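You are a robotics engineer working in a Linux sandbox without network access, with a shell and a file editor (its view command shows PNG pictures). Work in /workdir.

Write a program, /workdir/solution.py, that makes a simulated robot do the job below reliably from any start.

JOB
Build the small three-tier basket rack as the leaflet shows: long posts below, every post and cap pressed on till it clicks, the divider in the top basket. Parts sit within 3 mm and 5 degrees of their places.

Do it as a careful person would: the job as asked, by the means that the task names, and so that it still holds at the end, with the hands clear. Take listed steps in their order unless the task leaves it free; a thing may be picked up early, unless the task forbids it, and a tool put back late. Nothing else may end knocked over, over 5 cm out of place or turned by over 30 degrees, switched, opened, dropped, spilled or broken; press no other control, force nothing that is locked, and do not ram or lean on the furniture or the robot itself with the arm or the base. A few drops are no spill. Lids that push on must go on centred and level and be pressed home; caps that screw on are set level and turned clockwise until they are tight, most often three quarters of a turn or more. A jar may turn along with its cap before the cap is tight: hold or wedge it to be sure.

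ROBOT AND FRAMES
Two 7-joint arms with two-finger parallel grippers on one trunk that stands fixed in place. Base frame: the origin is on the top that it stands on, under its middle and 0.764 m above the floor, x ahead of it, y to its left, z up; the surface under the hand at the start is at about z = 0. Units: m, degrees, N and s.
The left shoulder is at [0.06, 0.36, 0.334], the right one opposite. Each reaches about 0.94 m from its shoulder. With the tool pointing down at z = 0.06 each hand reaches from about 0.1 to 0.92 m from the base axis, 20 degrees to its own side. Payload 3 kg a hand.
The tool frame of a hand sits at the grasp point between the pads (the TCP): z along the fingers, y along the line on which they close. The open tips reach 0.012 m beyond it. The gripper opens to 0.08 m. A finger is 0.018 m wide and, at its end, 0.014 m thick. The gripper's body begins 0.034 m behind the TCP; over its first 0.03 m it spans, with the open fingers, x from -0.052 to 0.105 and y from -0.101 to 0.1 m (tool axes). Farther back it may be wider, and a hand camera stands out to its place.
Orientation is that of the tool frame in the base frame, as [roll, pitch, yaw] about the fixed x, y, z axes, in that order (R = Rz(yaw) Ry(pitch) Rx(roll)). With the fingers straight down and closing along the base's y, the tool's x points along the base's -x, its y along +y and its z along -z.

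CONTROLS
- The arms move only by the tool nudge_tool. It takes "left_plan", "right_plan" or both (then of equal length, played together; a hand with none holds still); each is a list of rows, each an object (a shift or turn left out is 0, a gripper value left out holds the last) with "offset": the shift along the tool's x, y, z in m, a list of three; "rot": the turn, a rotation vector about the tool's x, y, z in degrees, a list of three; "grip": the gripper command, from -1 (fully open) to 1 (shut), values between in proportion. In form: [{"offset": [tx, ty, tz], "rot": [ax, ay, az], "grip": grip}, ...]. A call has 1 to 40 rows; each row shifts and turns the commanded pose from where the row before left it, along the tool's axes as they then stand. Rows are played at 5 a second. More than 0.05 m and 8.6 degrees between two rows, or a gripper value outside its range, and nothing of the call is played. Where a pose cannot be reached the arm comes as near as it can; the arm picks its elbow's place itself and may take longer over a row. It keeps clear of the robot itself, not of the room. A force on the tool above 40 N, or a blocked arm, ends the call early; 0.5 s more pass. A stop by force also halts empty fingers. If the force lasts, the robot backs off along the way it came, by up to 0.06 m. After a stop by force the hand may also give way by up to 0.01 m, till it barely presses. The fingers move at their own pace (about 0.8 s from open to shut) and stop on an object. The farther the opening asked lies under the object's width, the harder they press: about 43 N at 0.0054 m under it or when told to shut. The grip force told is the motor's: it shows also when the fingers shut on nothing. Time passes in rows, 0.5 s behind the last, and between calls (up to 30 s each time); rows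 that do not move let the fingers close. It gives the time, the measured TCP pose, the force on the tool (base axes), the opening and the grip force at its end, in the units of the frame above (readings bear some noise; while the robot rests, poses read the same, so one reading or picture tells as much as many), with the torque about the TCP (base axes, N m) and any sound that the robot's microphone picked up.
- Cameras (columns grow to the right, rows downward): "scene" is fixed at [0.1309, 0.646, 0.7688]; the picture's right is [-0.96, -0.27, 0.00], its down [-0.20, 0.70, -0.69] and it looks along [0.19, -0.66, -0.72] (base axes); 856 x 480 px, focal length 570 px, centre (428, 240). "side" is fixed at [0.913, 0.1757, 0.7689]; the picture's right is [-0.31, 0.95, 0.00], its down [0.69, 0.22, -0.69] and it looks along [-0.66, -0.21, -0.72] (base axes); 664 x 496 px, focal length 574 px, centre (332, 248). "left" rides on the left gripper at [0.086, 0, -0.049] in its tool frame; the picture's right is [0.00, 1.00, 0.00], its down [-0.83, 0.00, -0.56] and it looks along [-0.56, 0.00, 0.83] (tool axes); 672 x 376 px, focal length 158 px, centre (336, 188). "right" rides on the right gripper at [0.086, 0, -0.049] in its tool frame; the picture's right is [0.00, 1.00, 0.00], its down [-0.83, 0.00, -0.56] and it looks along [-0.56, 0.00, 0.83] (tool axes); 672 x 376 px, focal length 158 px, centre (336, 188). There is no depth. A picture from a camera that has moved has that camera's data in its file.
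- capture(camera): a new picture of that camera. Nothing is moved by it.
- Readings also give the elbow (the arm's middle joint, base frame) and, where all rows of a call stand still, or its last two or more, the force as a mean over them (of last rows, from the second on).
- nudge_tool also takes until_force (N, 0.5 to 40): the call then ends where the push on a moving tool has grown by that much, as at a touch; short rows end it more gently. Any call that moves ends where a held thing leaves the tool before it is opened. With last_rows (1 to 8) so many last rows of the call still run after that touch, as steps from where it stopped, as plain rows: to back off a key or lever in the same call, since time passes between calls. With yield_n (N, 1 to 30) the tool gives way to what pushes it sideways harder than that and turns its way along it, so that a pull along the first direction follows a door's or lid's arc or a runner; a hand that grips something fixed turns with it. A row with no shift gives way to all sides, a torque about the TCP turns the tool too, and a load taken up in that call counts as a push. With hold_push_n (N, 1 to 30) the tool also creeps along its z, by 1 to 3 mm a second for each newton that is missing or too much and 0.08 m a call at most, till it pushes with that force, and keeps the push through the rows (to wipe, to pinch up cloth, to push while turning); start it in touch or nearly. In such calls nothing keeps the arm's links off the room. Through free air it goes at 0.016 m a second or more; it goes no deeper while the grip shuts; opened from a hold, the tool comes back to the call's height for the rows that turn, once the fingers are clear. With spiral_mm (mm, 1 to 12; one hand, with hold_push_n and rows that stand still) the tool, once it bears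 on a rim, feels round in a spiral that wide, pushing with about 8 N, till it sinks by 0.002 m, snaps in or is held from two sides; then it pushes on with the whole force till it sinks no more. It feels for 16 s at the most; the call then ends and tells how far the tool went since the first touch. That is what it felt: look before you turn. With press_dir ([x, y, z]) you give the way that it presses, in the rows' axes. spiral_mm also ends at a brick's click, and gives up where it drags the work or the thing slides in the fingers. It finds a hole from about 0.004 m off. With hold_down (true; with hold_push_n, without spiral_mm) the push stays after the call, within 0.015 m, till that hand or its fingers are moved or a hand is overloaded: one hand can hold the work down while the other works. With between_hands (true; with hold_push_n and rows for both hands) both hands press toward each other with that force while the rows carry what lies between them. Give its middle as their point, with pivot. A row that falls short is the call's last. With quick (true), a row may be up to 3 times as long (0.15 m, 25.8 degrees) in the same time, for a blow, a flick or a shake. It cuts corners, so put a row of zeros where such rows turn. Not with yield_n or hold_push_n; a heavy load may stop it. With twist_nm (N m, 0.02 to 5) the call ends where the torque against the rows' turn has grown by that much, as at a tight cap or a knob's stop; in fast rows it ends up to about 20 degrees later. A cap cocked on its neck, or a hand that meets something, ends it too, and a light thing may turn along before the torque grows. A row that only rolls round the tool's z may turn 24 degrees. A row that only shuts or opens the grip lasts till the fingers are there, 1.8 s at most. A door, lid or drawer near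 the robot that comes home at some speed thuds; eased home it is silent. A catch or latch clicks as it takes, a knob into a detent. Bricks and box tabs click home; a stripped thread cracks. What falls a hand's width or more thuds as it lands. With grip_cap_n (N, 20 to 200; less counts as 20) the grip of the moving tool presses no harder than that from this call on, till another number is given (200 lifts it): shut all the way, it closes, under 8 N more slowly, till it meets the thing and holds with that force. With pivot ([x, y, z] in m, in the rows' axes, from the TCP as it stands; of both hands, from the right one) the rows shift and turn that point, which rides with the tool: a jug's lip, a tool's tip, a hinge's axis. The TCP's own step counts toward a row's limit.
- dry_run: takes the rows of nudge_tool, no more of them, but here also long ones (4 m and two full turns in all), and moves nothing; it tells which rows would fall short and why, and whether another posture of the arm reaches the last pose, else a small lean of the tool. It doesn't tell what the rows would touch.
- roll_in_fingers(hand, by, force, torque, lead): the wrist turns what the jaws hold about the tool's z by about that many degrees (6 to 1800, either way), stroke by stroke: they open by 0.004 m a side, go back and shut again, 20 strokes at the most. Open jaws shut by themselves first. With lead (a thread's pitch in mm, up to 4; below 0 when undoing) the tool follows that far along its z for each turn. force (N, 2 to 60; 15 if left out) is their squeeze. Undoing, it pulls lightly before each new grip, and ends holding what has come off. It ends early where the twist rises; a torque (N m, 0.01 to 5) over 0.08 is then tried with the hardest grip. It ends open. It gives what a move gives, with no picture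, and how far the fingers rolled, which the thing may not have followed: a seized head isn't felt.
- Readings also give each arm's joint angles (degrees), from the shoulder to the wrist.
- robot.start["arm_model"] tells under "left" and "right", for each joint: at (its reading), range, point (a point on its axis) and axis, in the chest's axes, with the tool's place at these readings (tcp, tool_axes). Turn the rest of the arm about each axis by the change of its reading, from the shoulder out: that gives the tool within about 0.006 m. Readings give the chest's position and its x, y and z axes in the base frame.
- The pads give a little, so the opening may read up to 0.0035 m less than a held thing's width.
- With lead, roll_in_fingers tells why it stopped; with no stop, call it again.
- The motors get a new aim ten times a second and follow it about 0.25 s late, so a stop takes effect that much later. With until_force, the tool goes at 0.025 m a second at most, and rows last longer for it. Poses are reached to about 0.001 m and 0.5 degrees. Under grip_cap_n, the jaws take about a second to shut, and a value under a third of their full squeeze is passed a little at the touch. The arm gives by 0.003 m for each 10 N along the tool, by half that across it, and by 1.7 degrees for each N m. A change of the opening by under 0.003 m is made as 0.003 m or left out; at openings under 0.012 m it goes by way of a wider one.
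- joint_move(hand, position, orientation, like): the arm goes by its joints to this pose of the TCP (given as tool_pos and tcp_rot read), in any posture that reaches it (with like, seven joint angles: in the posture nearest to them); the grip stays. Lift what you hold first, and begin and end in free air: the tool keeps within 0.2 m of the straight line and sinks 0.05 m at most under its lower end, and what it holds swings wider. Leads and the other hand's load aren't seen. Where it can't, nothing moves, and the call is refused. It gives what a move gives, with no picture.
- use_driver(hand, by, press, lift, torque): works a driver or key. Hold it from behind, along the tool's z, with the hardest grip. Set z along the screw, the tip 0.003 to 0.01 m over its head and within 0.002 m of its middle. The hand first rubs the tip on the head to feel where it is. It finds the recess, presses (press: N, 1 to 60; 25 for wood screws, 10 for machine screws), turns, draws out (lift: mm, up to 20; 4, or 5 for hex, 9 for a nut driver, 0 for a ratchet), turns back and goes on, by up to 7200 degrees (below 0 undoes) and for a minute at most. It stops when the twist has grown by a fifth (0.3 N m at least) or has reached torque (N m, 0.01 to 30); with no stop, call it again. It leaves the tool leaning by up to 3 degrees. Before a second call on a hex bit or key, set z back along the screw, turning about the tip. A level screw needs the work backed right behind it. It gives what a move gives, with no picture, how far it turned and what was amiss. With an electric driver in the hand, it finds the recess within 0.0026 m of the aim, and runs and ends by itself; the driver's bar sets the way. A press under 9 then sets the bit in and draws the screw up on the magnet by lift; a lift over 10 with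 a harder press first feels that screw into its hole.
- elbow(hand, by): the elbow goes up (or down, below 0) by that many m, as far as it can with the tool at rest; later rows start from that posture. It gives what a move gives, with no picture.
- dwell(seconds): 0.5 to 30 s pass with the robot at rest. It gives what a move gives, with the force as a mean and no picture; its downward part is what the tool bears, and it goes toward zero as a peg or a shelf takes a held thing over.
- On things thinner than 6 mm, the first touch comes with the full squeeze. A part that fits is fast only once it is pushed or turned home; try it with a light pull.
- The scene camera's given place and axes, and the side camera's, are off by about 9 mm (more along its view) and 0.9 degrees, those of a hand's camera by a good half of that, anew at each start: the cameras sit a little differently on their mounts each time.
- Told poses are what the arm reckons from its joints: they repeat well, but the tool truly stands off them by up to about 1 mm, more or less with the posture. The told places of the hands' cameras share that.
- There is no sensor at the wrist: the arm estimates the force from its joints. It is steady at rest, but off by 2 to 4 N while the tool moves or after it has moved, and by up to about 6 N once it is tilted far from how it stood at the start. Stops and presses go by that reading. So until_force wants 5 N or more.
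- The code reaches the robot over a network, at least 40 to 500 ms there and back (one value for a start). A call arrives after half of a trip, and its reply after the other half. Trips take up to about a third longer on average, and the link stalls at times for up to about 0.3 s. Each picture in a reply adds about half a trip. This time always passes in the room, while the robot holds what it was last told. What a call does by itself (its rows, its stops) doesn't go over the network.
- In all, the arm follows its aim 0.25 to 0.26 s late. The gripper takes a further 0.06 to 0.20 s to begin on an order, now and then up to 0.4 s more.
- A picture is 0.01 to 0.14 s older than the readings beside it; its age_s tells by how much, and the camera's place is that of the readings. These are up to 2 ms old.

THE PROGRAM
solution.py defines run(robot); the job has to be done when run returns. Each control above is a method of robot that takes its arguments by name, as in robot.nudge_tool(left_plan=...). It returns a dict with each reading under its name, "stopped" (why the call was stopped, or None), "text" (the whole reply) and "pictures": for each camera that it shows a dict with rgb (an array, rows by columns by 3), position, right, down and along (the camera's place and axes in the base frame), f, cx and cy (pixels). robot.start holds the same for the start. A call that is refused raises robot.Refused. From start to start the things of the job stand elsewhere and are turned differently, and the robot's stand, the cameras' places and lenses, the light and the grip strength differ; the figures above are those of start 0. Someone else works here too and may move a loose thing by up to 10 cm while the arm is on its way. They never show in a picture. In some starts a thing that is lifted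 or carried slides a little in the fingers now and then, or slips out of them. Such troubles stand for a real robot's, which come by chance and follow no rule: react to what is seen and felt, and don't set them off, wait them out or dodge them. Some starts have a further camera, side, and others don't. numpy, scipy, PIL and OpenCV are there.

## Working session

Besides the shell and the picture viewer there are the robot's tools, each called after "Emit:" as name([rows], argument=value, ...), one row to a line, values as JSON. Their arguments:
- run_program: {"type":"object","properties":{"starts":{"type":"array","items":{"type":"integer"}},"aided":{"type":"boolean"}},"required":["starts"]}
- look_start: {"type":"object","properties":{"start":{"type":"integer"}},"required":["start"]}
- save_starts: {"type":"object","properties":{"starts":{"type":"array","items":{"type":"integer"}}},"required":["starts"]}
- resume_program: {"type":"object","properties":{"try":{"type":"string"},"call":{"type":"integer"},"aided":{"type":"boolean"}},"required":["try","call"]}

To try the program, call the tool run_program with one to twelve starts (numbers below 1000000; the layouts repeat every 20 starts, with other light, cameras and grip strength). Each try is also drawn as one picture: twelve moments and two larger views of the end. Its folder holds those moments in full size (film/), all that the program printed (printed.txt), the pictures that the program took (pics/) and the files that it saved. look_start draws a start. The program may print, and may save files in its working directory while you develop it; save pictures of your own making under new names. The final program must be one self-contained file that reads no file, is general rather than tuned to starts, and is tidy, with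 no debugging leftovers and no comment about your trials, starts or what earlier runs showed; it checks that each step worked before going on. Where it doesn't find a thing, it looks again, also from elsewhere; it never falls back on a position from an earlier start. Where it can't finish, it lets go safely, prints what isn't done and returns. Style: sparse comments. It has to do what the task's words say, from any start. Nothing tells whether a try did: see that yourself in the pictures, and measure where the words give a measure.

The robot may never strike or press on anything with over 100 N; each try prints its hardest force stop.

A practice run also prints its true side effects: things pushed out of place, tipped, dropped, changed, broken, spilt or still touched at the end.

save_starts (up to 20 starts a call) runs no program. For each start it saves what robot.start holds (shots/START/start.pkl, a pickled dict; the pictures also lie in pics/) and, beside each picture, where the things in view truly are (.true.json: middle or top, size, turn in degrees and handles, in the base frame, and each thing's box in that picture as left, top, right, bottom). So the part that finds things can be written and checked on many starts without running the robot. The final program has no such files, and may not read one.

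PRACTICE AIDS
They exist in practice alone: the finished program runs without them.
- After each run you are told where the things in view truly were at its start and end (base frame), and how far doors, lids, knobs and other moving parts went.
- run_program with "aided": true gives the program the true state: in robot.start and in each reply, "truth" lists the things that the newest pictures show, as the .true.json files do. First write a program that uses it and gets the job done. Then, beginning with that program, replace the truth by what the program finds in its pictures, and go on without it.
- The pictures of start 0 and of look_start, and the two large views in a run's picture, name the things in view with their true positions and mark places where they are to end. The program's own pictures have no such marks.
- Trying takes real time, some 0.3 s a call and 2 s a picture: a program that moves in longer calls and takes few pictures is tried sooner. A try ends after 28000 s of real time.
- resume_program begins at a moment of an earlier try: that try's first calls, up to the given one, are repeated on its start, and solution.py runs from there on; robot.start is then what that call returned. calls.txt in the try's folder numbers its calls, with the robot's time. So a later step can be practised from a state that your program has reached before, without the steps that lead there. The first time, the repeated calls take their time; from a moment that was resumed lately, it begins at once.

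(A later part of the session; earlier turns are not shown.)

```bash
cd /workdir && ls && wc -l src/*.py tail.py && cat src/a_model.py src/b_vision.py
```

```text
__pycache__
base.py
dev.py
e1.py
e2.py
ed.py
exp.py
geo.py
k0.npy
lg.py
mk.sh
mont.py
pics
res.py
runs
sh.sh
shots
snaps.py
solution.py
src
start0
state.txt
summ.py
t1.py
t2.py
t3.py
t4.py
t4b.py
t5.py
t6.py
t7.py
t8.py
tail.py
u1.py
u10.py
u11.py
u12.py
u13.py
u14.py
u2.py
u3.py
u4.py
u5.py
u6.py
u7.py
u8.py
u9.py
v
w1.py
w2.py
w3.py
x0.npy
  196 src/a_model.py
  199 src/b_vision.py
  174 src/c_find.py
  191 src/d_arm.py
  244 src/e_plan.py
  349 src/f_job.py
   87 tail.py
 1440 total
"""Builds the three-tier basket rack: posts, baskets, caps and divider, guided by the hand cameras."""
from collections import Counter, namedtuple
from itertools import product

import cv2
import numpy as np
from scipy import ndimage
from scipy.spatial import ConvexHull, cKDTree
from scipy.spatial.transform import Rotation

# Sizes of the parts (m). A basket's origin is the middle of its rim's top, x along its length;
# the others have theirs in the middle of their foot.
BOARD_Z = 0.009
RIM = (0.100, 0.068)
MOUTH = (0.0914, 0.0595, 0.0324)
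CORNERS = [(x, y) for x in (-0.087, 0.087) for y in (-0.055, 0.055)]
BASKET_HEIGHT, FOOTED_HEIGHT, BOSS, FLOOR = 0.046, 0.051, 0.012, 0.0025
WALL_SLOPE = 10.0
PEG, SPIGOT, PEG_RADIUS = 0.012, 0.024, 0.0048
LENGTH = {'long post': 0.102, 'short post': 0.082, 'cap': 0.022, 'divider': 0.052}
RADIUS = {'long post': 0.008, 'short post': 0.008, 'cap': 0.0095}
ROUND = tuple(RADIUS)
KIT = {'footed basket': 1, 'basket': 2, 'long post': 4, 'short post': 4, 'cap': 4, 'divider': 1}
UP = np.array([0.0, 0.0, 1.0])


class Trouble(Exception):
    """A step did not work out; the job looks again and goes on from what it finds."""


def turn(axis, degrees):
    return Rotation.from_euler(axis, degrees, degrees=True).as_matrix()


def pose(position=(0, 0, 0), rotation=np.eye(3)):
    T = np.eye(4)
    T[:3, :3], T[:3, 3] = rotation, position
    return T


def inverse(T):
    return pose(-T[:3, :3].T @ T[:3, 3], T[:3, :3].T)


def apply(T, points):
    return np.asarray(points) @ T[:3, :3].T + T[:3, 3]


def shifted(T, by):
    return pose(T[:3, 3] + by, T[:3, :3])


def raised(T, by):
    return shifted(T, UP * by)


def difference(A, B):
    """Shift and rotation vector (rad) that take B to A."""
    return np.r_[A[:3, 3] - B[:3, 3], Rotation.from_matrix(A[:3, :3] @ B[:3, :3].T).as_rotvec()]


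def displaced(T, step):
    return pose(T[:3, 3] + step[:3], Rotation.from_rotvec(step[3:]).as_matrix() @ T[:3, :3])


def lean(T):
    return np.degrees(np.arccos(np.clip(T[2, 2], -1, 1)))


def heading(T):
    return np.degrees(np.arctan2(T[1, 0], T[0, 0]))


def unit(v):
    return v / (np.linalg.norm(v, axis=-1, keepdims=True) + 1e-12)


def pointing(yaw, pitch=0.0, roll=0.0):
    """Tool axes: fingers down, then leant about the closing line (pitch) and across it (roll)."""
    return turn('z', yaw) @ turn('y', pitch) @ turn('x', roll) @ np.diag([-1.0, 1.0, -1.0])


class Solid:
    """A convex piece: its faces, and points along its edges with the two faces that meet there."""

    def __init__(self, vertices, spacing=0.002):
        vertices = np.asarray(vertices, float)
        hull = ConvexHull(vertices)
        self.vertices = vertices[hull.vertices]
        self.faces = hull.equations[np.unique(hull.equations.round(5), axis=0, return_index=True)[1]]
        self.centre = (vertices.min(0) + vertices.max(0)) / 2
        self.radius = np.linalg.norm(vertices - self.centre, axis=1).max()
        rows = []
        for i, (corners, others) in enumerate(zip(hull.simplices, hull.neighbors)):
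            for k, j in enumerate(others):
                first, second = hull.equations[i, :3], hull.equations[j, :3]
                if j > i and first @ second < 0.9999:
                    a, b = vertices[np.delete(corners, k)]
                    rows += [np.r_[p, step, first, second] for p, step in along(a, b, spacing)]
        self.edges = np.array(rows).reshape(-1, 4, 3)

    def entry(self, eye, rays):
        """How far along each ray it is entered (in ray lengths); inf for a miss."""
        out = np.full(len(rays), np.inf)
        near = np.linalg.norm(np.cross(unit(rays), self.centre - eye), axis=1) < self.radius
        if near.any():
            rate = rays[near] @ self.faces[:, :3].T
            t = -(self.faces[:, :3] @ eye + self.faces[:, 3]) / np.where(abs(rate) < 1e-12, 1e-12, rate)
            enter, leave = np.where(rate < 0, t, 0).max(1), np.where(rate >= 0, t, np.inf).min(1)
            out[near] = np.where(enter < leave, enter, np.inf)
        return out


def along(a, b, spacing):
    n = int(np.ceil(np.linalg.norm(b - a) / spacing))
    return [(a + (b - a) * (i + 0.5) / n, (b - a) / n) for i in range(n)]


def lathe(profile, x=0.0, y=0.0, sides=32):
    angles = np.arange(sides) * 2 * np.pi / sides
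    return [(x + r * np.cos(a), y + r * np.sin(a), z) for r, z in profile for a in angles]


def octagon(a, b, cut, z):
    half = [(a, b - cut), (a - cut, b), (cut - a, b), (-a, b - cut)]
    return [(s * x, s * y, z) for s in (1, -1) for x, y in half]


def box(low, high):
    return [(x, y, z) for x in (low[0], high[0]) for y in (low[1], high[1]) for z in (low[2], high[2])]


def pin(z, top, x=0.0, y=0.0):
    return Solid(lathe([(PEG_RADIUS, z), (PEG_RADIUS, top - 0.0015), (PEG_RADIUS - 0.0012, top)], x, y))


class Shape:
    def __init__(self, kind):
        self.pink = 'basket' in kind
        self.creases = np.zeros((0, 3, 3))
        if self.pink:
            rim = [(0.0101, 0.0), (0.0126, -0.002), (0.0126, -0.0072)]
            self.solids = [Solid([p for c in CORNERS for p in lathe(rim, *c)], 0.003),
                           Solid(octagon(0.0945, 0.0622, 0.0338, -0.002)
                                 + octagon(0.0857, 0.0537, 0.027, -0.0454), 0.004)]
            if kind == 'footed basket':
                self.solids += [pin(0, PEG, *c) for c in CORNERS]
            mouth = np.array(octagon(*MOUTH, 0.0))
            self.creases = np.array([(*e, UP) for a, b in zip(mouth, np.roll(mouth, -1, 0))
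                                     for e in along(a, b, 0.003)[1:-1]])
            self.height = FOOTED_HEIGHT if kind == 'footed basket' else BASKET_HEIGHT
        elif kind == 'cap':
            dome = [(RADIUS[kind] * np.cos(a), 0.0140 + 0.008 * np.sin(a)) for a in np.radians([0, 20, 40, 60, 80])]
            self.solids = [Solid(lathe([(RADIUS[kind], 0)] + dome, sides=24))]
        elif kind == 'divider':
            self.solids = [Solid([(s * x, y, z) for x, z in outline for s in (-1, 1) for y in (-0.0015, 0.0015)])
                           for outline in ([(0.049, 0), (0.056, 0.040)], [(0.017, 0.040), (0.013, LENGTH[kind])])]
        else:
            shoulder = LENGTH[kind] - SPIGOT
            self.solids = [Solid(lathe([(RADIUS[kind], 0), (RADIUS[kind], shoulder)])), pin(shoulder, LENGTH[kind])]
            ring = np.array(lathe([(RADIUS[kind], shoulder)]))
            self.creases = np.stack([ring, np.cross(UP, ring) * np.pi / 16, unit(ring * (1, 1, 0))], 1)
        self.vertices = np.vstack([s.vertices for s in self.solids])
        skin = np.vstack([s.edges[:, 0] for s in self.solids] + [self.creases[:, 0], self.vertices])
        self.skin = skin[np.unique((skin / 0.004).round(), axis=0, return_index=True)[1]]


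SHAPES = {kind: Shape(kind) for kind in KIT}


class Part:
    def __init__(self, kind, T):
        self.kind, self.shape, self.T = kind, SHAPES[kind], T
        self.clicked, self.cleared_at = False, None

    @property
    def middle(self):
        return apply(self.T, (self.shape.vertices.min(0) + self.shape.vertices.max(0)) / 2)

    @property
    def span(self):
        z = apply(self.T, self.shape.vertices)[:, 2]
        return z.min(), z.max()


HAND = [((-0.020, -0.101, -0.060), (0.020, 0.101, -0.034)), ((-0.033, -0.104, -0.130), (0.033, 0.104, -0.058)),
        ((-0.053, -0.018, -0.086), (-0.025, 0.018, -0.043)), ((0.064, -0.022, -0.105), (0.114, 0.022, -0.046)),
        ((0.025, -0.008, -0.102), (0.070, 0.008, -0.068)), ((-0.045, -0.090, -0.160), (0.045, 0.045, -0.100))]


def finger_boxes(opening):
    h = opening / 2
    one = [((-0.0095, h, -0.007), (0.0095, h + 0.0145, 0.012)), ((-0.010, h + 0.009, -0.015), (0.010, h + 0.021, -0.007)),
           ((-0.011, h + 0.011, -0.036), (0.011, h + 0.027, -0.015))]
    return one + [((a[0], -b[1], a[2]), (b[0], -a[1], b[2])) for a, b in one]


CAMERA = pose((0.086, 0, -0.049), turn('y', -34.2) @ turn('z', 90))
PALM_ROW = 305
SWELL = 0.5


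class Camera:
    """What is learnt about a hand camera: its true seat on the mount, and the board's colour in it."""

    def __init__(self):
        self.seat = np.eye(4)
        self.wood = (0.6, 0.26)


class View:
    def __init__(self, picture, camera, opening):
        u, _, vt = np.linalg.svd(np.array([picture['right'], picture['down'], picture['along']]).T)
        self.told = pose(picture['position'], u @ vt)
        self.tool = self.told @ inverse(CAMERA)
        self.camera = camera
        self.f, self.centre = picture['f'], np.array([picture['cx'], picture['cy']]) - 0.5
        self.rgb = picture['rgb'].astype(np.float32)
        logs = np.log(cv2.GaussianBlur(self.rgb, (0, 0), 0.6) + 3)
        self.warm, self.red = logs[..., 0] - logs[..., 2], logs[..., 0] - logs[..., 1]
        self.fingers = np.array([box(*b) for b in finger_boxes(opening)]).reshape(2, -1, 3)
        self.grade()

    @property
    def T(self):
        return self.told @ self.camera.seat

    def grade(self):
        """Rates each pixel as basket pink, as white plastic, as wood and as free of the hand."""
        warm, red = self.warm - self.camera.wood[0], self.red - self.camera.wood[1]
        self.pink = np.clip((red - warm / 2 - 0.22) / 0.3, 0, 1)
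        self.white = np.clip((-warm - 0.12) / 0.26, 0, 1) * np.clip(1 - self.pink * 2, 0, 1)
        self.white *= np.clip((self.rgb.mean(2) - 25) / 20, 0, 1) * np.clip((warm + 1.0) / 0.15, 0, 1)
        self.wood = np.exp(-(warm / 0.22) ** 4 - ((red - warm / 2) / 0.1) ** 4)
        self.free = self.uncovered([apply(self.tool, finger) for finger in self.fingers])
        self.free[PALM_ROW:] = 0

    def uncovered(self, hulls):
        mask = np.ones(self.warm.shape, np.float32)
        for hull in hulls:
            pixels, local = self.project(hull)
            pixels = pixels[local[:, 2] > 0.01]
            if len(pixels):
                cv2.fillConvexPoly(mask, cv2.convexHull(pixels.round().astype(np.int32)), 0)
        return cv2.erode(mask, np.ones((3, 3)))

    def project(self, points):
        local = apply(inverse(self.T), points)
        depth = local[..., 2]
        pixels = local[..., :2] / np.maximum(depth, 1e-3)[..., None] * self.f + self.centre
        return np.where(depth[..., None] > 0.01, pixels, -999.0), local

    @staticmethod
    def read(image, pixels, method=cv2.INTER_LINEAR):
        pixels = np.clip(pixels, -999, 9999).astype(np.float32)
        return cv2.remap(image, pixels[..., 0], pixels[..., 1], method)


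def outline(view, part, scene):
    """The part's edges that the view should show: points, tangent-plane normals, weights, crease flags."""
    eye = apply(inverse(part.T), view.T[:3, 3])
    rows = []
    for index, solid in enumerate(part.shape.solids):
        point, step, first, second = solid.edges.transpose(1, 0, 2)
        a, b = ((point - eye) * first).sum(1), ((point - eye) * second).sum(1)
        normal = unit(first * abs(b)[:, None] + second * abs(a)[:, None])
        rows.append(np.c_[point, step, normal, np.full(len(a), index)][a * b < 0])
    point, step, facing = part.shape.creases.transpose(1, 0, 2)
    shows = (unit(eye - point) * facing).sum(1) > 0.25
    rows.append(np.c_[point, step, unit(np.cross(step, point - eye)), np.full(len(step), -1)][shows])
    rows = np.vstack(rows)
    owner, points, normals = rows[:, 9], apply(part.T, rows[:, :3]), rows[:, 6:9] @ part.T[:3, :3].T
    rays = points - view.T[:3, 3]
    reach = np.linalg.norm(rays, axis=1)
    weights = np.linalg.norm(np.cross(rows[:, 3:6] @ part.T[:3, :3].T, unit(rays)), axis=1) / reach * view.f
    keep = view.read(view.free, view.project(points)[0][None])[0] > 0.9
    beside = rays + normals * (2.0 * reach / view.f)[:, None]
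    for other in [part] + [p for p in scene if p is not part]:
        local = inverse(other.T)
        eye, middle = apply(local, view.T[:3, 3]), apply(local, part.middle)
        if other is not part and other.shape.pink and other.shape.solids[1].entry(middle, UP[None])[0] == 0:
            continue
        for index, solid in enumerate(other.shape.solids):
            test = keep & (owner != index) & ((owner >= 0) | (index > 1)) if other is part else keep
            entry = solid.entry(eye, beside[test] @ local[:3, :3].T)
            blends = (other.shape.pink == part.shape.pink) & (owner[test] >= 0)
            keep[np.flatnonzero(test)[entry < np.where(blends, np.inf, 1.0)]] = False
    return points[keep], normals[keep], np.minimum(weights[keep], 3.0) / 3.0, owner[keep] < 0


class Edges:
    """A part's edges in one view, each with the place where the picture shows it."""

    def __init__(self, view, part, scene, reach):
        self.view, self.part, self.swell = view, part, 0.0
        points, normals, self.expected, crease = outline(view, part, scene)
        self.points, self.outer = apply(inverse(part.T), points), ~crease
        self.normal = unit((normals @ view.T[:3, :3])[:, :2])
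        self.found, self.weight = view.project(points)[0], np.zeros(len(points))
        if not len(points):
            return
        steps = np.arange(-reach - 2, reach + 2.01, 0.5)
        line = self.found[:, None] + self.normal[:, None] * steps[:, None]
        tangent = (self.normal[:, ::-1] * (1, -1))[:, None]
        colour = sum(view.read(view.rgb, line + tangent * k, cv2.INTER_CUBIC) for k in (-0.8, 0, 0.8)) / 3
        match = view.read(view.pink if part.shape.pink else view.white, line)
        inside, outside = match[:, :-8], match[:, 8:]
        # A change of brightness alone may be shading, so it counts for little at an outline.
        own = unit(colour[:, :-8])
        change = colour[:, 6:-2] - colour[:, 2:-6]
        change -= np.where(crease, 0.0, 0.75)[:, None, None] * own * (change * own).sum(2, keepdims=True)
        strength = np.linalg.norm(change, axis=2) * 100 / (colour[:, 4:-4].mean(2) + 30)
        gate = np.where(crease[:, None], np.minimum(inside, outside),
                        np.clip(inside * 2, 0, 1) * np.clip(0.35 + 1.5 * (inside - outside), 0, 1))
        peak = (strength[:, 1:-1] >= strength[:, :-2]) & (strength[:, 1:-1] > strength[:, 2:])
        sure = (gate * strength ** 2 / (strength ** 2 + 8.0 ** 2))[:, 1:-1] * peak
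        best = (sure * np.exp(-0.5 * (steps[5:-5] / reach) ** 2)).argmax(1)
        i = np.arange(len(best))
        a, b, c = (strength[i, best + k] for k in range(3))
        offset = steps[best + 5] + np.clip(0.25 * (a - c) / np.minimum(a - 2 * b + c, -1e-6), -0.25, 0.25)
        self.found = self.found + self.normal * offset[:, None]
        self.weight = self.expected * sure[i, best] * np.where(crease, 0.6, 1.0)

    def errors(self):
        """Pixel errors, the edge points, and the errors' gradients by those points."""
        points = apply(self.part.T, self.points)
        pixels, local = self.view.project(points)
        depth = np.maximum(local[:, 2:], 0.01)
        gradient = np.c_[self.normal, -(self.normal * local[:, :2]).sum(1, keepdims=True) / depth] * self.view.f / depth
        return ((pixels - self.found) * self.normal).sum(1), points, gradient @ self.view.T[:3, :3].T


class Body:
    """Parts that move as one in a fit, with the doubt in their pose (mm and degrees, about the given frame)."""

    def __init__(self, parts, doubt, frame=None, shown=None):
        self.parts, self.shown = parts, parts if shown is None else shown
        self.start = self.T = pose(parts[0].middle) if frame is None else frame
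        scale = np.r_[np.full(3, 1e-3), np.full(3, np.pi / 180)] * doubt
        self.stiffness = np.kron(np.eye(2), self.T[:3, :3]).T / scale[:, None]

    def move(self, step):
        moved = displaced(self.T, step)
        for part in self.parts:
            part.T = moved @ inverse(self.T) @ part.T
        self.T = moved


def fit(bodies, views, scene, reaches=(5, 3, 2, 2), cameras=()):
    """Moves the bodies (and reseats the cameras) till their edges lie on those in the views."""
    size = 6 * (len(bodies) + len(cameras))
    seat_stiffness = np.diag(1 / np.r_[np.full(3, 0.006), np.full(3, 0.012)])
    for reach in reaches:
        edges = [(i, Edges(v, p, scene, reach)) for i, b in enumerate(bodies) for p in b.shown for v in views]
        for width in (0.6 * reach, 0.35 * reach, 0.2 * reach):
            H, g = np.zeros((size, size)), np.zeros(size)
            priors = [(b.stiffness, difference(b.T, b.start)) for b in bodies]
            priors += [(seat_stiffness, difference(c.seat, np.eye(4))) for c in cameras]
            for i, (stiffness, strain) in enumerate(priors):
                H[6 * i:6 * i + 6, 6 * i:6 * i + 6] = stiffness.T @ stiffness
                g[6 * i:6 * i + 6] = stiffness.T @ stiffness @ strain
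            for i, e in edges:
                error, points, gradient = e.errors()
                J = np.zeros((len(error), size))
                J[:, 6 * i:6 * i + 6] = np.c_[gradient, np.cross(points - bodies[i].T[:3, 3], gradient)]
                if e.view.camera in cameras:
                    k, axes = 6 * (len(bodies) + cameras.index(e.view.camera)), e.view.told[:3, :3]
                    J[:, k:k + 6] = -np.c_[gradient @ axes, np.cross(points - e.view.T[:3, 3], gradient) @ axes]
                weight = e.weight / (1 + ((error + e.swell * e.outer) / width) ** 2) / (0.22 * reach) ** 2
                # Blur swells an outline by an amount that depends on its background; that is fitted out.
                outer = weight * e.outer
                firmness, pull = outer.sum() + SWELL ** -2, J.T @ outer
                e.swell = -(outer @ error) / firmness
                H += J.T @ (J * weight[:, None]) - np.outer(pull, pull) / firmness
                g += J.T @ (error * weight) + pull * e.swell
            step = -np.linalg.solve(H, g)
            for i, body in enumerate(bodies):
                body.move(step[6 * i:6 * i + 6])
            for i, camera in enumerate(cameras, len(bodies)):
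                camera.seat = displaced(camera.seat, step[6 * i:6 * i + 6])


def support(parts, views, scene):
    """How much of the parts' outline the views confirm, and how much they should show (in 3 px lengths)."""
    seen = expected = 0.0
    for e in (Edges(view, part, scene, 2) for part in parts for view in views):
        good = np.clip(2.2 * e.weight, 0, e.expected) * np.exp(-(e.errors()[0] / 1.1) ** 4)
        seen, expected = seen + good[e.outer].sum(), expected + e.expected[e.outer].sum()
    return seen, expected


def share(parts, views, scene):
    seen, expected = support(parts, views, scene)
    return seen / (expected + 2.0)
```

```bash
cd /workdir && cat src/c_find.py src/d_arm.py
```

```text
CELL = 0.002
GRID = np.stack(np.meshgrid(np.arange(0.08, 0.7, CELL), np.arange(-0.6, 0.6, CELL), [0.0], indexing='ij'), -1)[:, :, 0]


def section(views, z, layers, masks):
    """A map of the plane at height z: the mean of the layers over the views that see each cell."""
    total, weights = 0.0, 0.1
    for view, layer, mask in zip(views, layers, masks):
        pixels, local = view.project(GRID + UP * z)
        weight = view.read(mask, pixels) * 0.1 / (0.04 + (local ** 2).sum(-1))
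        total, weights = total + weight * view.read(layer, pixels), weights + weight
    return (total / weights).astype(np.float32)


def unhidden(views, parts):
    hulls = [apply(part.T, solid.vertices) for part in parts for solid in part.shape.solids]
    return [view.free * view.uncovered(hulls) for view in views]


def learn_wood(camera, views):
    """Takes the commonest warm colour in front of the robot for the board's."""
    samples = []
    for view in views:
        pixels = view.project(GRID[40:220:2, 100:-100:2] + UP * BOARD_Z)[0]
        warm, red, free = (view.read(image, pixels) for image in (view.warm, view.red, view.free))
        samples.append(np.c_[warm.ravel(), red.ravel()][((free > 0.9) & (red - warm / 2 < 0.12)).ravel()])
    samples = np.vstack(samples)
    camera.wood = np.median(samples[samples[:, 0] > np.percentile(samples[:, 0], 80) - 0.25], 0).tolist()
    for view in views:
        view.grade()


class Board:
    def __init__(self, views):
        wood = section(views, BOARD_Z, [v.wood for v in views], [v.free * (1 - v.pink) for v in views])
        wood = ndimage.binary_opening(wood > 0.5)
        labels, count = ndimage.label(ndimage.binary_dilation(wood, iterations=2))
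        labels *= wood
        sizes = np.bincount(labels.ravel())[1:]
        if not count or sizes.max() * CELL ** 2 < 0.04:
            raise Trouble('the board is not in sight')
        cells = GRID[labels == sizes.argmax() + 1][:, :2].astype(np.float32)
        middle, size, angle = cv2.minAreaRect(cells)
        quarters = round(angle / 90)
        self.T = pose((*middle, BOARD_Z), turn('z', angle - 90 * quarters))
        self.half = np.roll(size, quarters) / 2
        steps = np.linspace(-1, 1, 15)
        self.top = apply(self.T, [(x * self.half[0], y * self.half[1], 0) for x in steps for y in steps])
        self.leaflet = self.behind(0.01, 25, 0)

    def margin(self, points):
        """How far the points lie inside its edges."""
        return (self.half - abs(apply(inverse(self.T), points)[..., :2])).min(-1)

    def behind(self, gap, slope, skew):
        """A plane that leans back from beyond the far edge; its x axis points away from the robot."""
        return self.T @ pose((self.half[0] + gap, 0, -BOARD_Z), turn('z', skew) @ turn('y', slope))

    def find_leaflet(self, views):
        """Its plane is the one on which the views agree about the printed pictures."""
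        sheet = np.stack(np.meshgrid(0.0, np.arange(-0.2, 0.2, 0.004), np.arange(0.03, 0.2, 0.004)), -1)[:, 0]

        def discord(setting):
            pixels = [v.project(apply(self.behind(*setting), sheet))[0] for v in views]
            pink, seen = np.array([(v.read(v.pink, p), v.read(v.free, p)) for v, p in zip(views, pixels)]).swapaxes(0, 1)
            mean = (pink * seen).sum(0) / (seen.sum(0) + 1e-6)
            return (seen * (pink - mean) ** 2).sum() / ((seen * pink ** 2).sum() + 1e-6)

        best = min(product(np.arange(0.0, 0.08, 0.008), range(15, 41, 5), [0]), key=discord)
        for steps in np.array([(0.004, 2.5, 2.0), (0.004, 2.5, 2.0), (0.002, 1.0, 1.0)]):
            best = min((best + steps * way for way in product((-1, 0, 1), repeat=3)), key=discord)
        if discord(best) < 0.3:
            self.leaflet = self.behind(*best)

    def headroom(self, points):
        """Distances from the board's top, and from the leaflet and whatever may stand round the board."""
        local = apply(inverse(self.T), points)
        height = local[..., 2]
        clutter = np.maximum(self.margin(points) + 0.045, height - 0.06)
        ends = (self.half[1] + 0.1 - abs(local[..., 1])) * 0.87 + height * 0.5
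        around = np.minimum.reduce([clutter, ends, -apply(inverse(self.leaflet), points)[..., 0]])
        return height, np.maximum(around, height - 0.36)


def basket_spots(views, z, hidden_by=()):
    """Poses at which a pink rim seems to lie at height z, the likeliest first."""
    filled = [cv2.morphologyEx(v.pink, cv2.MORPH_CLOSE, np.ones((5, 5))) for v in views]
    pink = section(views, z, filled, unhidden(views, hidden_by))[::2, ::2]
    offsets = np.stack(np.meshgrid(*[np.arange(-36, 37) * 2 * CELL] * 2, indexing='ij'), -1)
    yaws, scores = np.arange(0, 180, 3), []
    for yaw in yaws:
        outside = (abs(offsets @ turn('z', yaw)[:2, :2]) - RIM).max(-1)
        rim, around = (outside < 0) & (outside > -0.02), (outside > 0.002) & (outside < 0.018)
        scores.append(cv2.filter2D(pink ** 2, -1, rim / rim.sum() - around / around.sum()))
    best, which, spots = np.max(scores, 0), np.argmax(scores, 0), []
    while best.max() > 0.3 and len(spots) < 6:
        cell = np.unravel_index(best.argmax(), best.shape)
        spots.append(pose(GRID[::2, ::2][cell] + UP * z, turn('z', yaws[which[cell]])))
        best[np.linalg.norm(GRID[::2, ::2] - GRID[::2, ::2][cell], axis=-1) < 0.12] = 0
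    return spots


def standing(kind, T):
    """A basket that stands level on the board, about at that pose."""
    return Part(kind, pose((*T[:2, 3], BOARD_Z + SHAPES[kind].height), turn('z', heading(T))))


def resting(part, reach=5.0):
    """A body for a part that lies on a level top: free to slide, and to turn unless that changes nothing."""
    spin = 0.01 if part.kind in ROUND and lean(part.T) < 5 else reach
    return Body([part], (reach, reach, 0.5, 0.01, 0.01, spin))


def nearest(views, point, count):
    sees = [v for v in views if v.read(v.free, v.project(np.array([[point]]))[0])[0, 0] > 0.9]
    return sorted(sees, key=lambda v: np.linalg.norm(v.T[:3, 3] - point))[:count]


def guesses(spot, yaw, slim, kind, fallen):
    """The ways in which a white part could be what shows at this spot."""
    if slim != (kind == 'divider' or (fallen and kind != 'cap')):
        return []
    if not fallen:
        return [Part(kind, pose(spot, turn('z', yaw)))]
    if kind == 'divider':
        return []
    ways = [turn('z', yaw + more) @ turn('y', 90) for more in range(0, 360, 180 if slim else 45)]
    return [Part(kind, pose(spot + UP * RADIUS[kind] - axes[:, 2] * LENGTH[kind] / 2, axes)) for axes in ways]


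def white_spots(views, board, hidden_by):
    """Round and slim white patches just over the board: (place, heading, slim)."""
    masks = [mask * (1 - v.pink) * cv2.erode(1 - v.uncovered([board.top]), np.ones((7, 7)))
             for v, mask in zip(views, unhidden(views, hidden_by))]
    white = section(views, BOARD_Z + 0.008, [v.white for v in views], masks)
    offsets = np.stack(np.meshgrid(*[np.arange(-24, 25) * CELL] * 2, indexing='ij'), -1)

    def contrast(core, around):
        return cv2.filter2D(white, -1, core / core.sum() - around / around.sum())

    radius, yaws = np.linalg.norm(offsets, axis=-1), np.arange(0, 180, 7.5)
    blobs = contrast(radius < 0.007, (radius > 0.012) & (radius < 0.02))[None]
    bars = [abs(offsets @ turn('z', yaw)[:2, :2]).transpose(2, 0, 1) for yaw in yaws]
    bars = np.array([contrast((u < 0.045) & (v < 0.004), (u < 0.045) & (v > 0.011) & (v < 0.018)) for u, v in bars])
    spots = []
    for scores, least, apart in ((blobs, 0.18, 7), (bars, 0.25, 21)):
        best = scores.max(0)
        for i, j in zip(*np.nonzero((best == ndimage.maximum_filter(best, apart)) & (best > least))):
            spots.append((GRID[i, j] + UP * BOARD_Z, yaws[scores[:, i, j].argmax()], scores is bars))
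    return spots


def overlap(a, b):
    return cKDTree(apply(a.T, a.shape.skin)).query(apply(b.T, b.shape.skin))[0].min() < 0.002


def find_white(views, board, scene, hidden_by, wanted):
    """Tries each wanted kind at each white spot, and keeps what the views bear out best."""
    found, wanted = [], list(wanted)
    for fallen in (False, True):
        rated = []
        for spot in white_spots(views, board, hidden_by + found) if wanted else ():
            for part in (p for kind in sorted(set(wanted)) for p in guesses(*spot, kind, fallen)):
                close = nearest(views, part.middle, 6)
                fit([resting(part)], close, scene + found, (4, 2))
                seen, expected = support([part], close, scene + found)
                if seen > 0.4 * (expected + 10):
                    rated.append((seen - 0.35 * expected, part))
        for _, part in sorted(rated, key=lambda r: -r[0]):
            if part.kind in wanted and not any(overlap(part, other) for other in found):
                found.append(part)
                wanted.remove(part.kind)
    return found

class Arm:
    def __init__(self, link, name):
        self.link, self.name = link, name
        self.side = 1 if name == 'left' else -1
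        self.camera = Camera()
        start = link.reply
        model = start['arm_model'][name]
        chest = pose(start['chest position'], np.array(start['chest axes']).T)
        self.zero, self.range = np.array(model['at']), np.array(model['range'])
        self.points, self.axes = apply(chest, model['point']), unit(np.array(model['axis']) @ chest[:3, :3].T)
        self.tip = chest @ pose(model['tcp'], np.array(model['tool_axes']).T)
        self.bias = np.zeros(3)
        self.aim = self.T

    def reading(self, key):
        return self.link.reply[f'{self.name}_{key}']

    @property
    def T(self):
        return pose(self.bias + self.reading('tool_pos'), turn('xyz', self.reading('tcp_rot')))

    @property
    def joints(self):
        return np.array(self.reading('joint angles'))

    @property
    def opening(self):
        return self.reading('gripper_width')

    @property
    def push(self):
        return self.reading('ft_force')[2]

    def forward(self, q):
        """Joint points, joint axes and tool poses for many postures at once."""
        R, p = np.tile(np.eye(3), (len(q), 1, 1)), np.zeros((len(q), 3))
        points, axes = [], []
        for point, axis, angle in zip(self.points, self.axes, np.radians(q - self.zero).T):
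            points.append(R @ point + p)
            axes.append(R @ axis)
            R = R @ Rotation.from_rotvec(angle[:, None] * axis).as_matrix()
            p = points[-1] - R @ point
        return np.stack(points, 1), np.stack(axes, 1), R @ self.tip[:3, 3] + p, R @ self.tip[:3, :3]

    def solve(self, poses, seed=None):
        """Elbow-up postures for many tool poses, the joints' points and axes, and the room (degrees) to the stops."""
        poses = np.asarray(poses)
        q = np.tile([0.0, -10.0, 0.0, 135.0, 0.0, 55.0, 0.0], (len(poses), 1))
        outward = poses[:, :3, 3] - self.points[0]
        bearing = np.degrees(np.arctan2(outward[:, 1], outward[:, 0]))
        q[:, 0], q[:, 2] = -self.side * 0.75 * bearing, -self.side * 0.25 * bearing
        yaw = np.degrees(np.arctan2(-poses[:, 0, 1], poses[:, 1, 1]))
        middle = self.range[6].mean()
        q[:, 6] = (self.side * (yaw - bearing) - middle + 180) % 360 - 180 + middle
        if seed is not None:
            q[:] = seed
        for _ in range(12):
            points, axes, p, R = self.forward(q)
            error = np.c_[poses[:, :3, 3] - p,
                          0.3 * Rotation.from_matrix(poses[:, :3, :3] @ R.transpose(0, 2, 1)).as_rotvec()]
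            J = np.concatenate([np.cross(axes, p[:, None] - points), 0.3 * axes], 2)
            step = J @ np.linalg.solve(J.transpose(0, 2, 1) @ J + 1e-4 * np.eye(6), error[..., None])
            q += np.clip(np.degrees(step[..., 0]), -20, 20)
        room = np.minimum(q - self.range[:, 0], self.range[:, 1] - q).min(1)
        return q, points, axes, np.where(np.linalg.norm(error, axis=1) < 0.002, room, -90.0)

    def skin(self, T):
        """Points on the hand, the wrist and the forearm, with the tool at T."""
        joints = self.solve([T])[1][0]
        spine = [T[:3, 3] - T[:3, 2] * 0.15, T[:3, 3] - T[:3, 2] * 0.24, joints[4], joints[3]]
        middles = [p for a, b in zip(spine, spine[1:]) for p, _ in along(a, b, 0.03)]
        ball = np.array(lathe([(0.055 * np.cos(a), 0.055 * np.sin(a)) for a in np.linspace(-1.3, 1.3, 7)], sides=14))
        hand = np.vstack([Solid(box(*b), 0.01).edges[:, 0] for b in HAND])
        return np.vstack([apply(T, hand)] + [ball + middle for middle in middles])

    def between(self, A, B):
        """Tool poses from A to B, turning about the vertical the way that the wrist allows."""
        twist = Rotation.from_matrix(B[:3, :3] @ A[:3, :3].T).as_quat()
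        yaw = (np.degrees(2 * np.arctan2(twist[2], twist[3])) + 180) % 360 - 180
        if abs(yaw) > 20:
            q = self.solve([A, B])[0]
            wanted = self.side * (q[1] - q[0]) @ np.array([-1, 0, -1, 0, 0, 0, 1])
            yaw += 360 * round((wanted - yaw) / 360)
        rest = Rotation.from_matrix(turn('z', -yaw) @ B[:3, :3] @ A[:3, :3].T).as_rotvec()
        shift = B[:3, 3] - A[:3, 3]
        n = int(max(np.linalg.norm(shift) / 0.035, (abs(yaw) + np.degrees(np.linalg.norm(rest))) / 8)) + 1
        return [pose(A[:3, 3] + shift * s, turn('z', yaw * s) @ Rotation.from_rotvec(rest * s).as_matrix() @ A[:3, :3])
                for s in np.arange(1, n + 1) / n]

    def rows(self, poses):
        rows = []
        for A, B in zip([self.aim] + poses, poses):
            step = inverse(A) @ B
            rows.append({'offset': step[:3, 3].tolist(),
                         'rot': Rotation.from_matrix(step[:3, :3]).as_rotvec(degrees=True).tolist()})
        return rows

    def play(self, poses, opening=None, **options):
        """Runs through the poses; False where the arm was stopped."""
        for i in range(0, len(poses), 40):
            rows = self.rows(poses[i:i + 40])
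            if opening is not None:
                rows[0]['grip'] = float(np.clip(1 - opening / 0.04, -1, 1))
            reply = self.link.call('nudge_tool', **{f'{self.name}_plan': rows}, **options)
            self.aim = poses[i:i + 40][-1]
            if reply['stopped']:
                self.aim = self.T
                return False
        return True

    def line(self, goal, step=0.035, **options):
        error = difference(goal, self.aim)
        n = int(max(np.linalg.norm(error[:3]) / step, np.degrees(np.linalg.norm(error[3:])) / 8)) + 1
        return self.play([displaced(self.aim, error * s) for s in np.arange(1, n + 1) / n], **options)

    def move(self, *goals, **options):
        """Moves through free air, by way of each goal."""
        poses = [self.aim]
        for goal in goals:
            poses += self.between(poses[-1], goal)
        if not self.play(poses[1:] + poses[-1:], **options):
            raise Trouble(f'{self.name} arm: {self.link.reply["stopped"]}')
        error = difference(goals[-1], self.T)
        if np.linalg.norm(error[:3]) > 0.003 or np.linalg.norm(error[3:]) > 0.02:
            self.aim = self.T
            if np.linalg.norm(error[:3]) > 0.015 or np.linalg.norm(error[3:]) > 0.1 or not self.line(goals[-1]):
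                raise Trouble(f'{self.name} arm falls short')

    def raise_elbow(self):
        """Turning the hand lets the elbow wander; this brings it back up."""
        wanted = self.solve([self.T])[1][0, 3, 2]
        if self.reading('elbow')[2] < wanted - 0.012:
            self.link.call('elbow', hand=self.name, by=wanted - self.reading('elbow')[2])
            self.aim = self.T

    def settle(self, goal, within):
        """Steers to the goal, making up for the joints' friction."""
        for gain in (1.0, 1.0, 0.8, 0.6, 0.8, 0.6, 0.8):
            error = difference(goal, self.T)
            if np.linalg.norm(error * (1, 1, 0.4, 0.05, 0.05, 0.05)) < within:
                break
            if not self.line(displaced(self.aim, error * gain), step=0.015):
                raise Trouble(f'the {self.name} hand met something')

    def sink(self, depth, force, step=0.004):
        """Goes straight down till it meets that force; False if it does."""
        return self.line(raised(self.aim, -depth), step=step, until_force=force)

    def rise(self, height, step=0.012):
        goal = raised(self.aim, height)
        if not any(self.line(goal, step=step) for _ in range(3)):
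            raise Trouble(f'the {self.name} hand is caught')

    def ease(self):
        """Takes the push off without leaving the spot."""
        self.line(displaced(self.aim, difference(self.T, self.aim) * 0.9), step=0.02)

    def press(self, most, travel):
        """Pushes straight down, harder and harder, till there is a click; False if none comes."""
        start, clicks = self.T, self.link.clicks
        while self.link.clicks == clicks and self.push < most and self.T[2, 3] > start[2, 3] - travel:
            # The arm gives sideways under load, which would tip the rack.
            steady = displaced(self.aim, difference(start, self.T) * (1, 1, 0, 1, 1, 1))
            if not self.line(raised(steady, -0.0014 if self.push < most - 8 else -0.0008)):
                break
        return self.link.clicks > clicks

    def grip(self, opening):
        return self.play([self.aim], opening)

    def look(self):
        """Takes a picture, and from then on reckons the tool's place as the camera does."""
        view = View(self.link.robot.capture(camera=self.name)['pictures'][self.name], self.camera, self.opening)
        change = view.tool[:3, 3] - self.T[:3, 3]
        self.bias, self.aim = self.bias + change, shifted(self.aim, change)
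        return view


class Link:
    """The robot, its latest readings, and the clicks it has heard."""

    def __init__(self, robot):
        self.robot, self.reply, self.clicks = robot, robot.start, 0

    def call(self, control, **arguments):
        self.reply = getattr(self.robot, control)(**arguments)
        self.clicks += any(line.startswith('heard') and ('snap' in line or 'click' in line)
                           for line in self.reply['text'].splitlines())
        return self.reply
```

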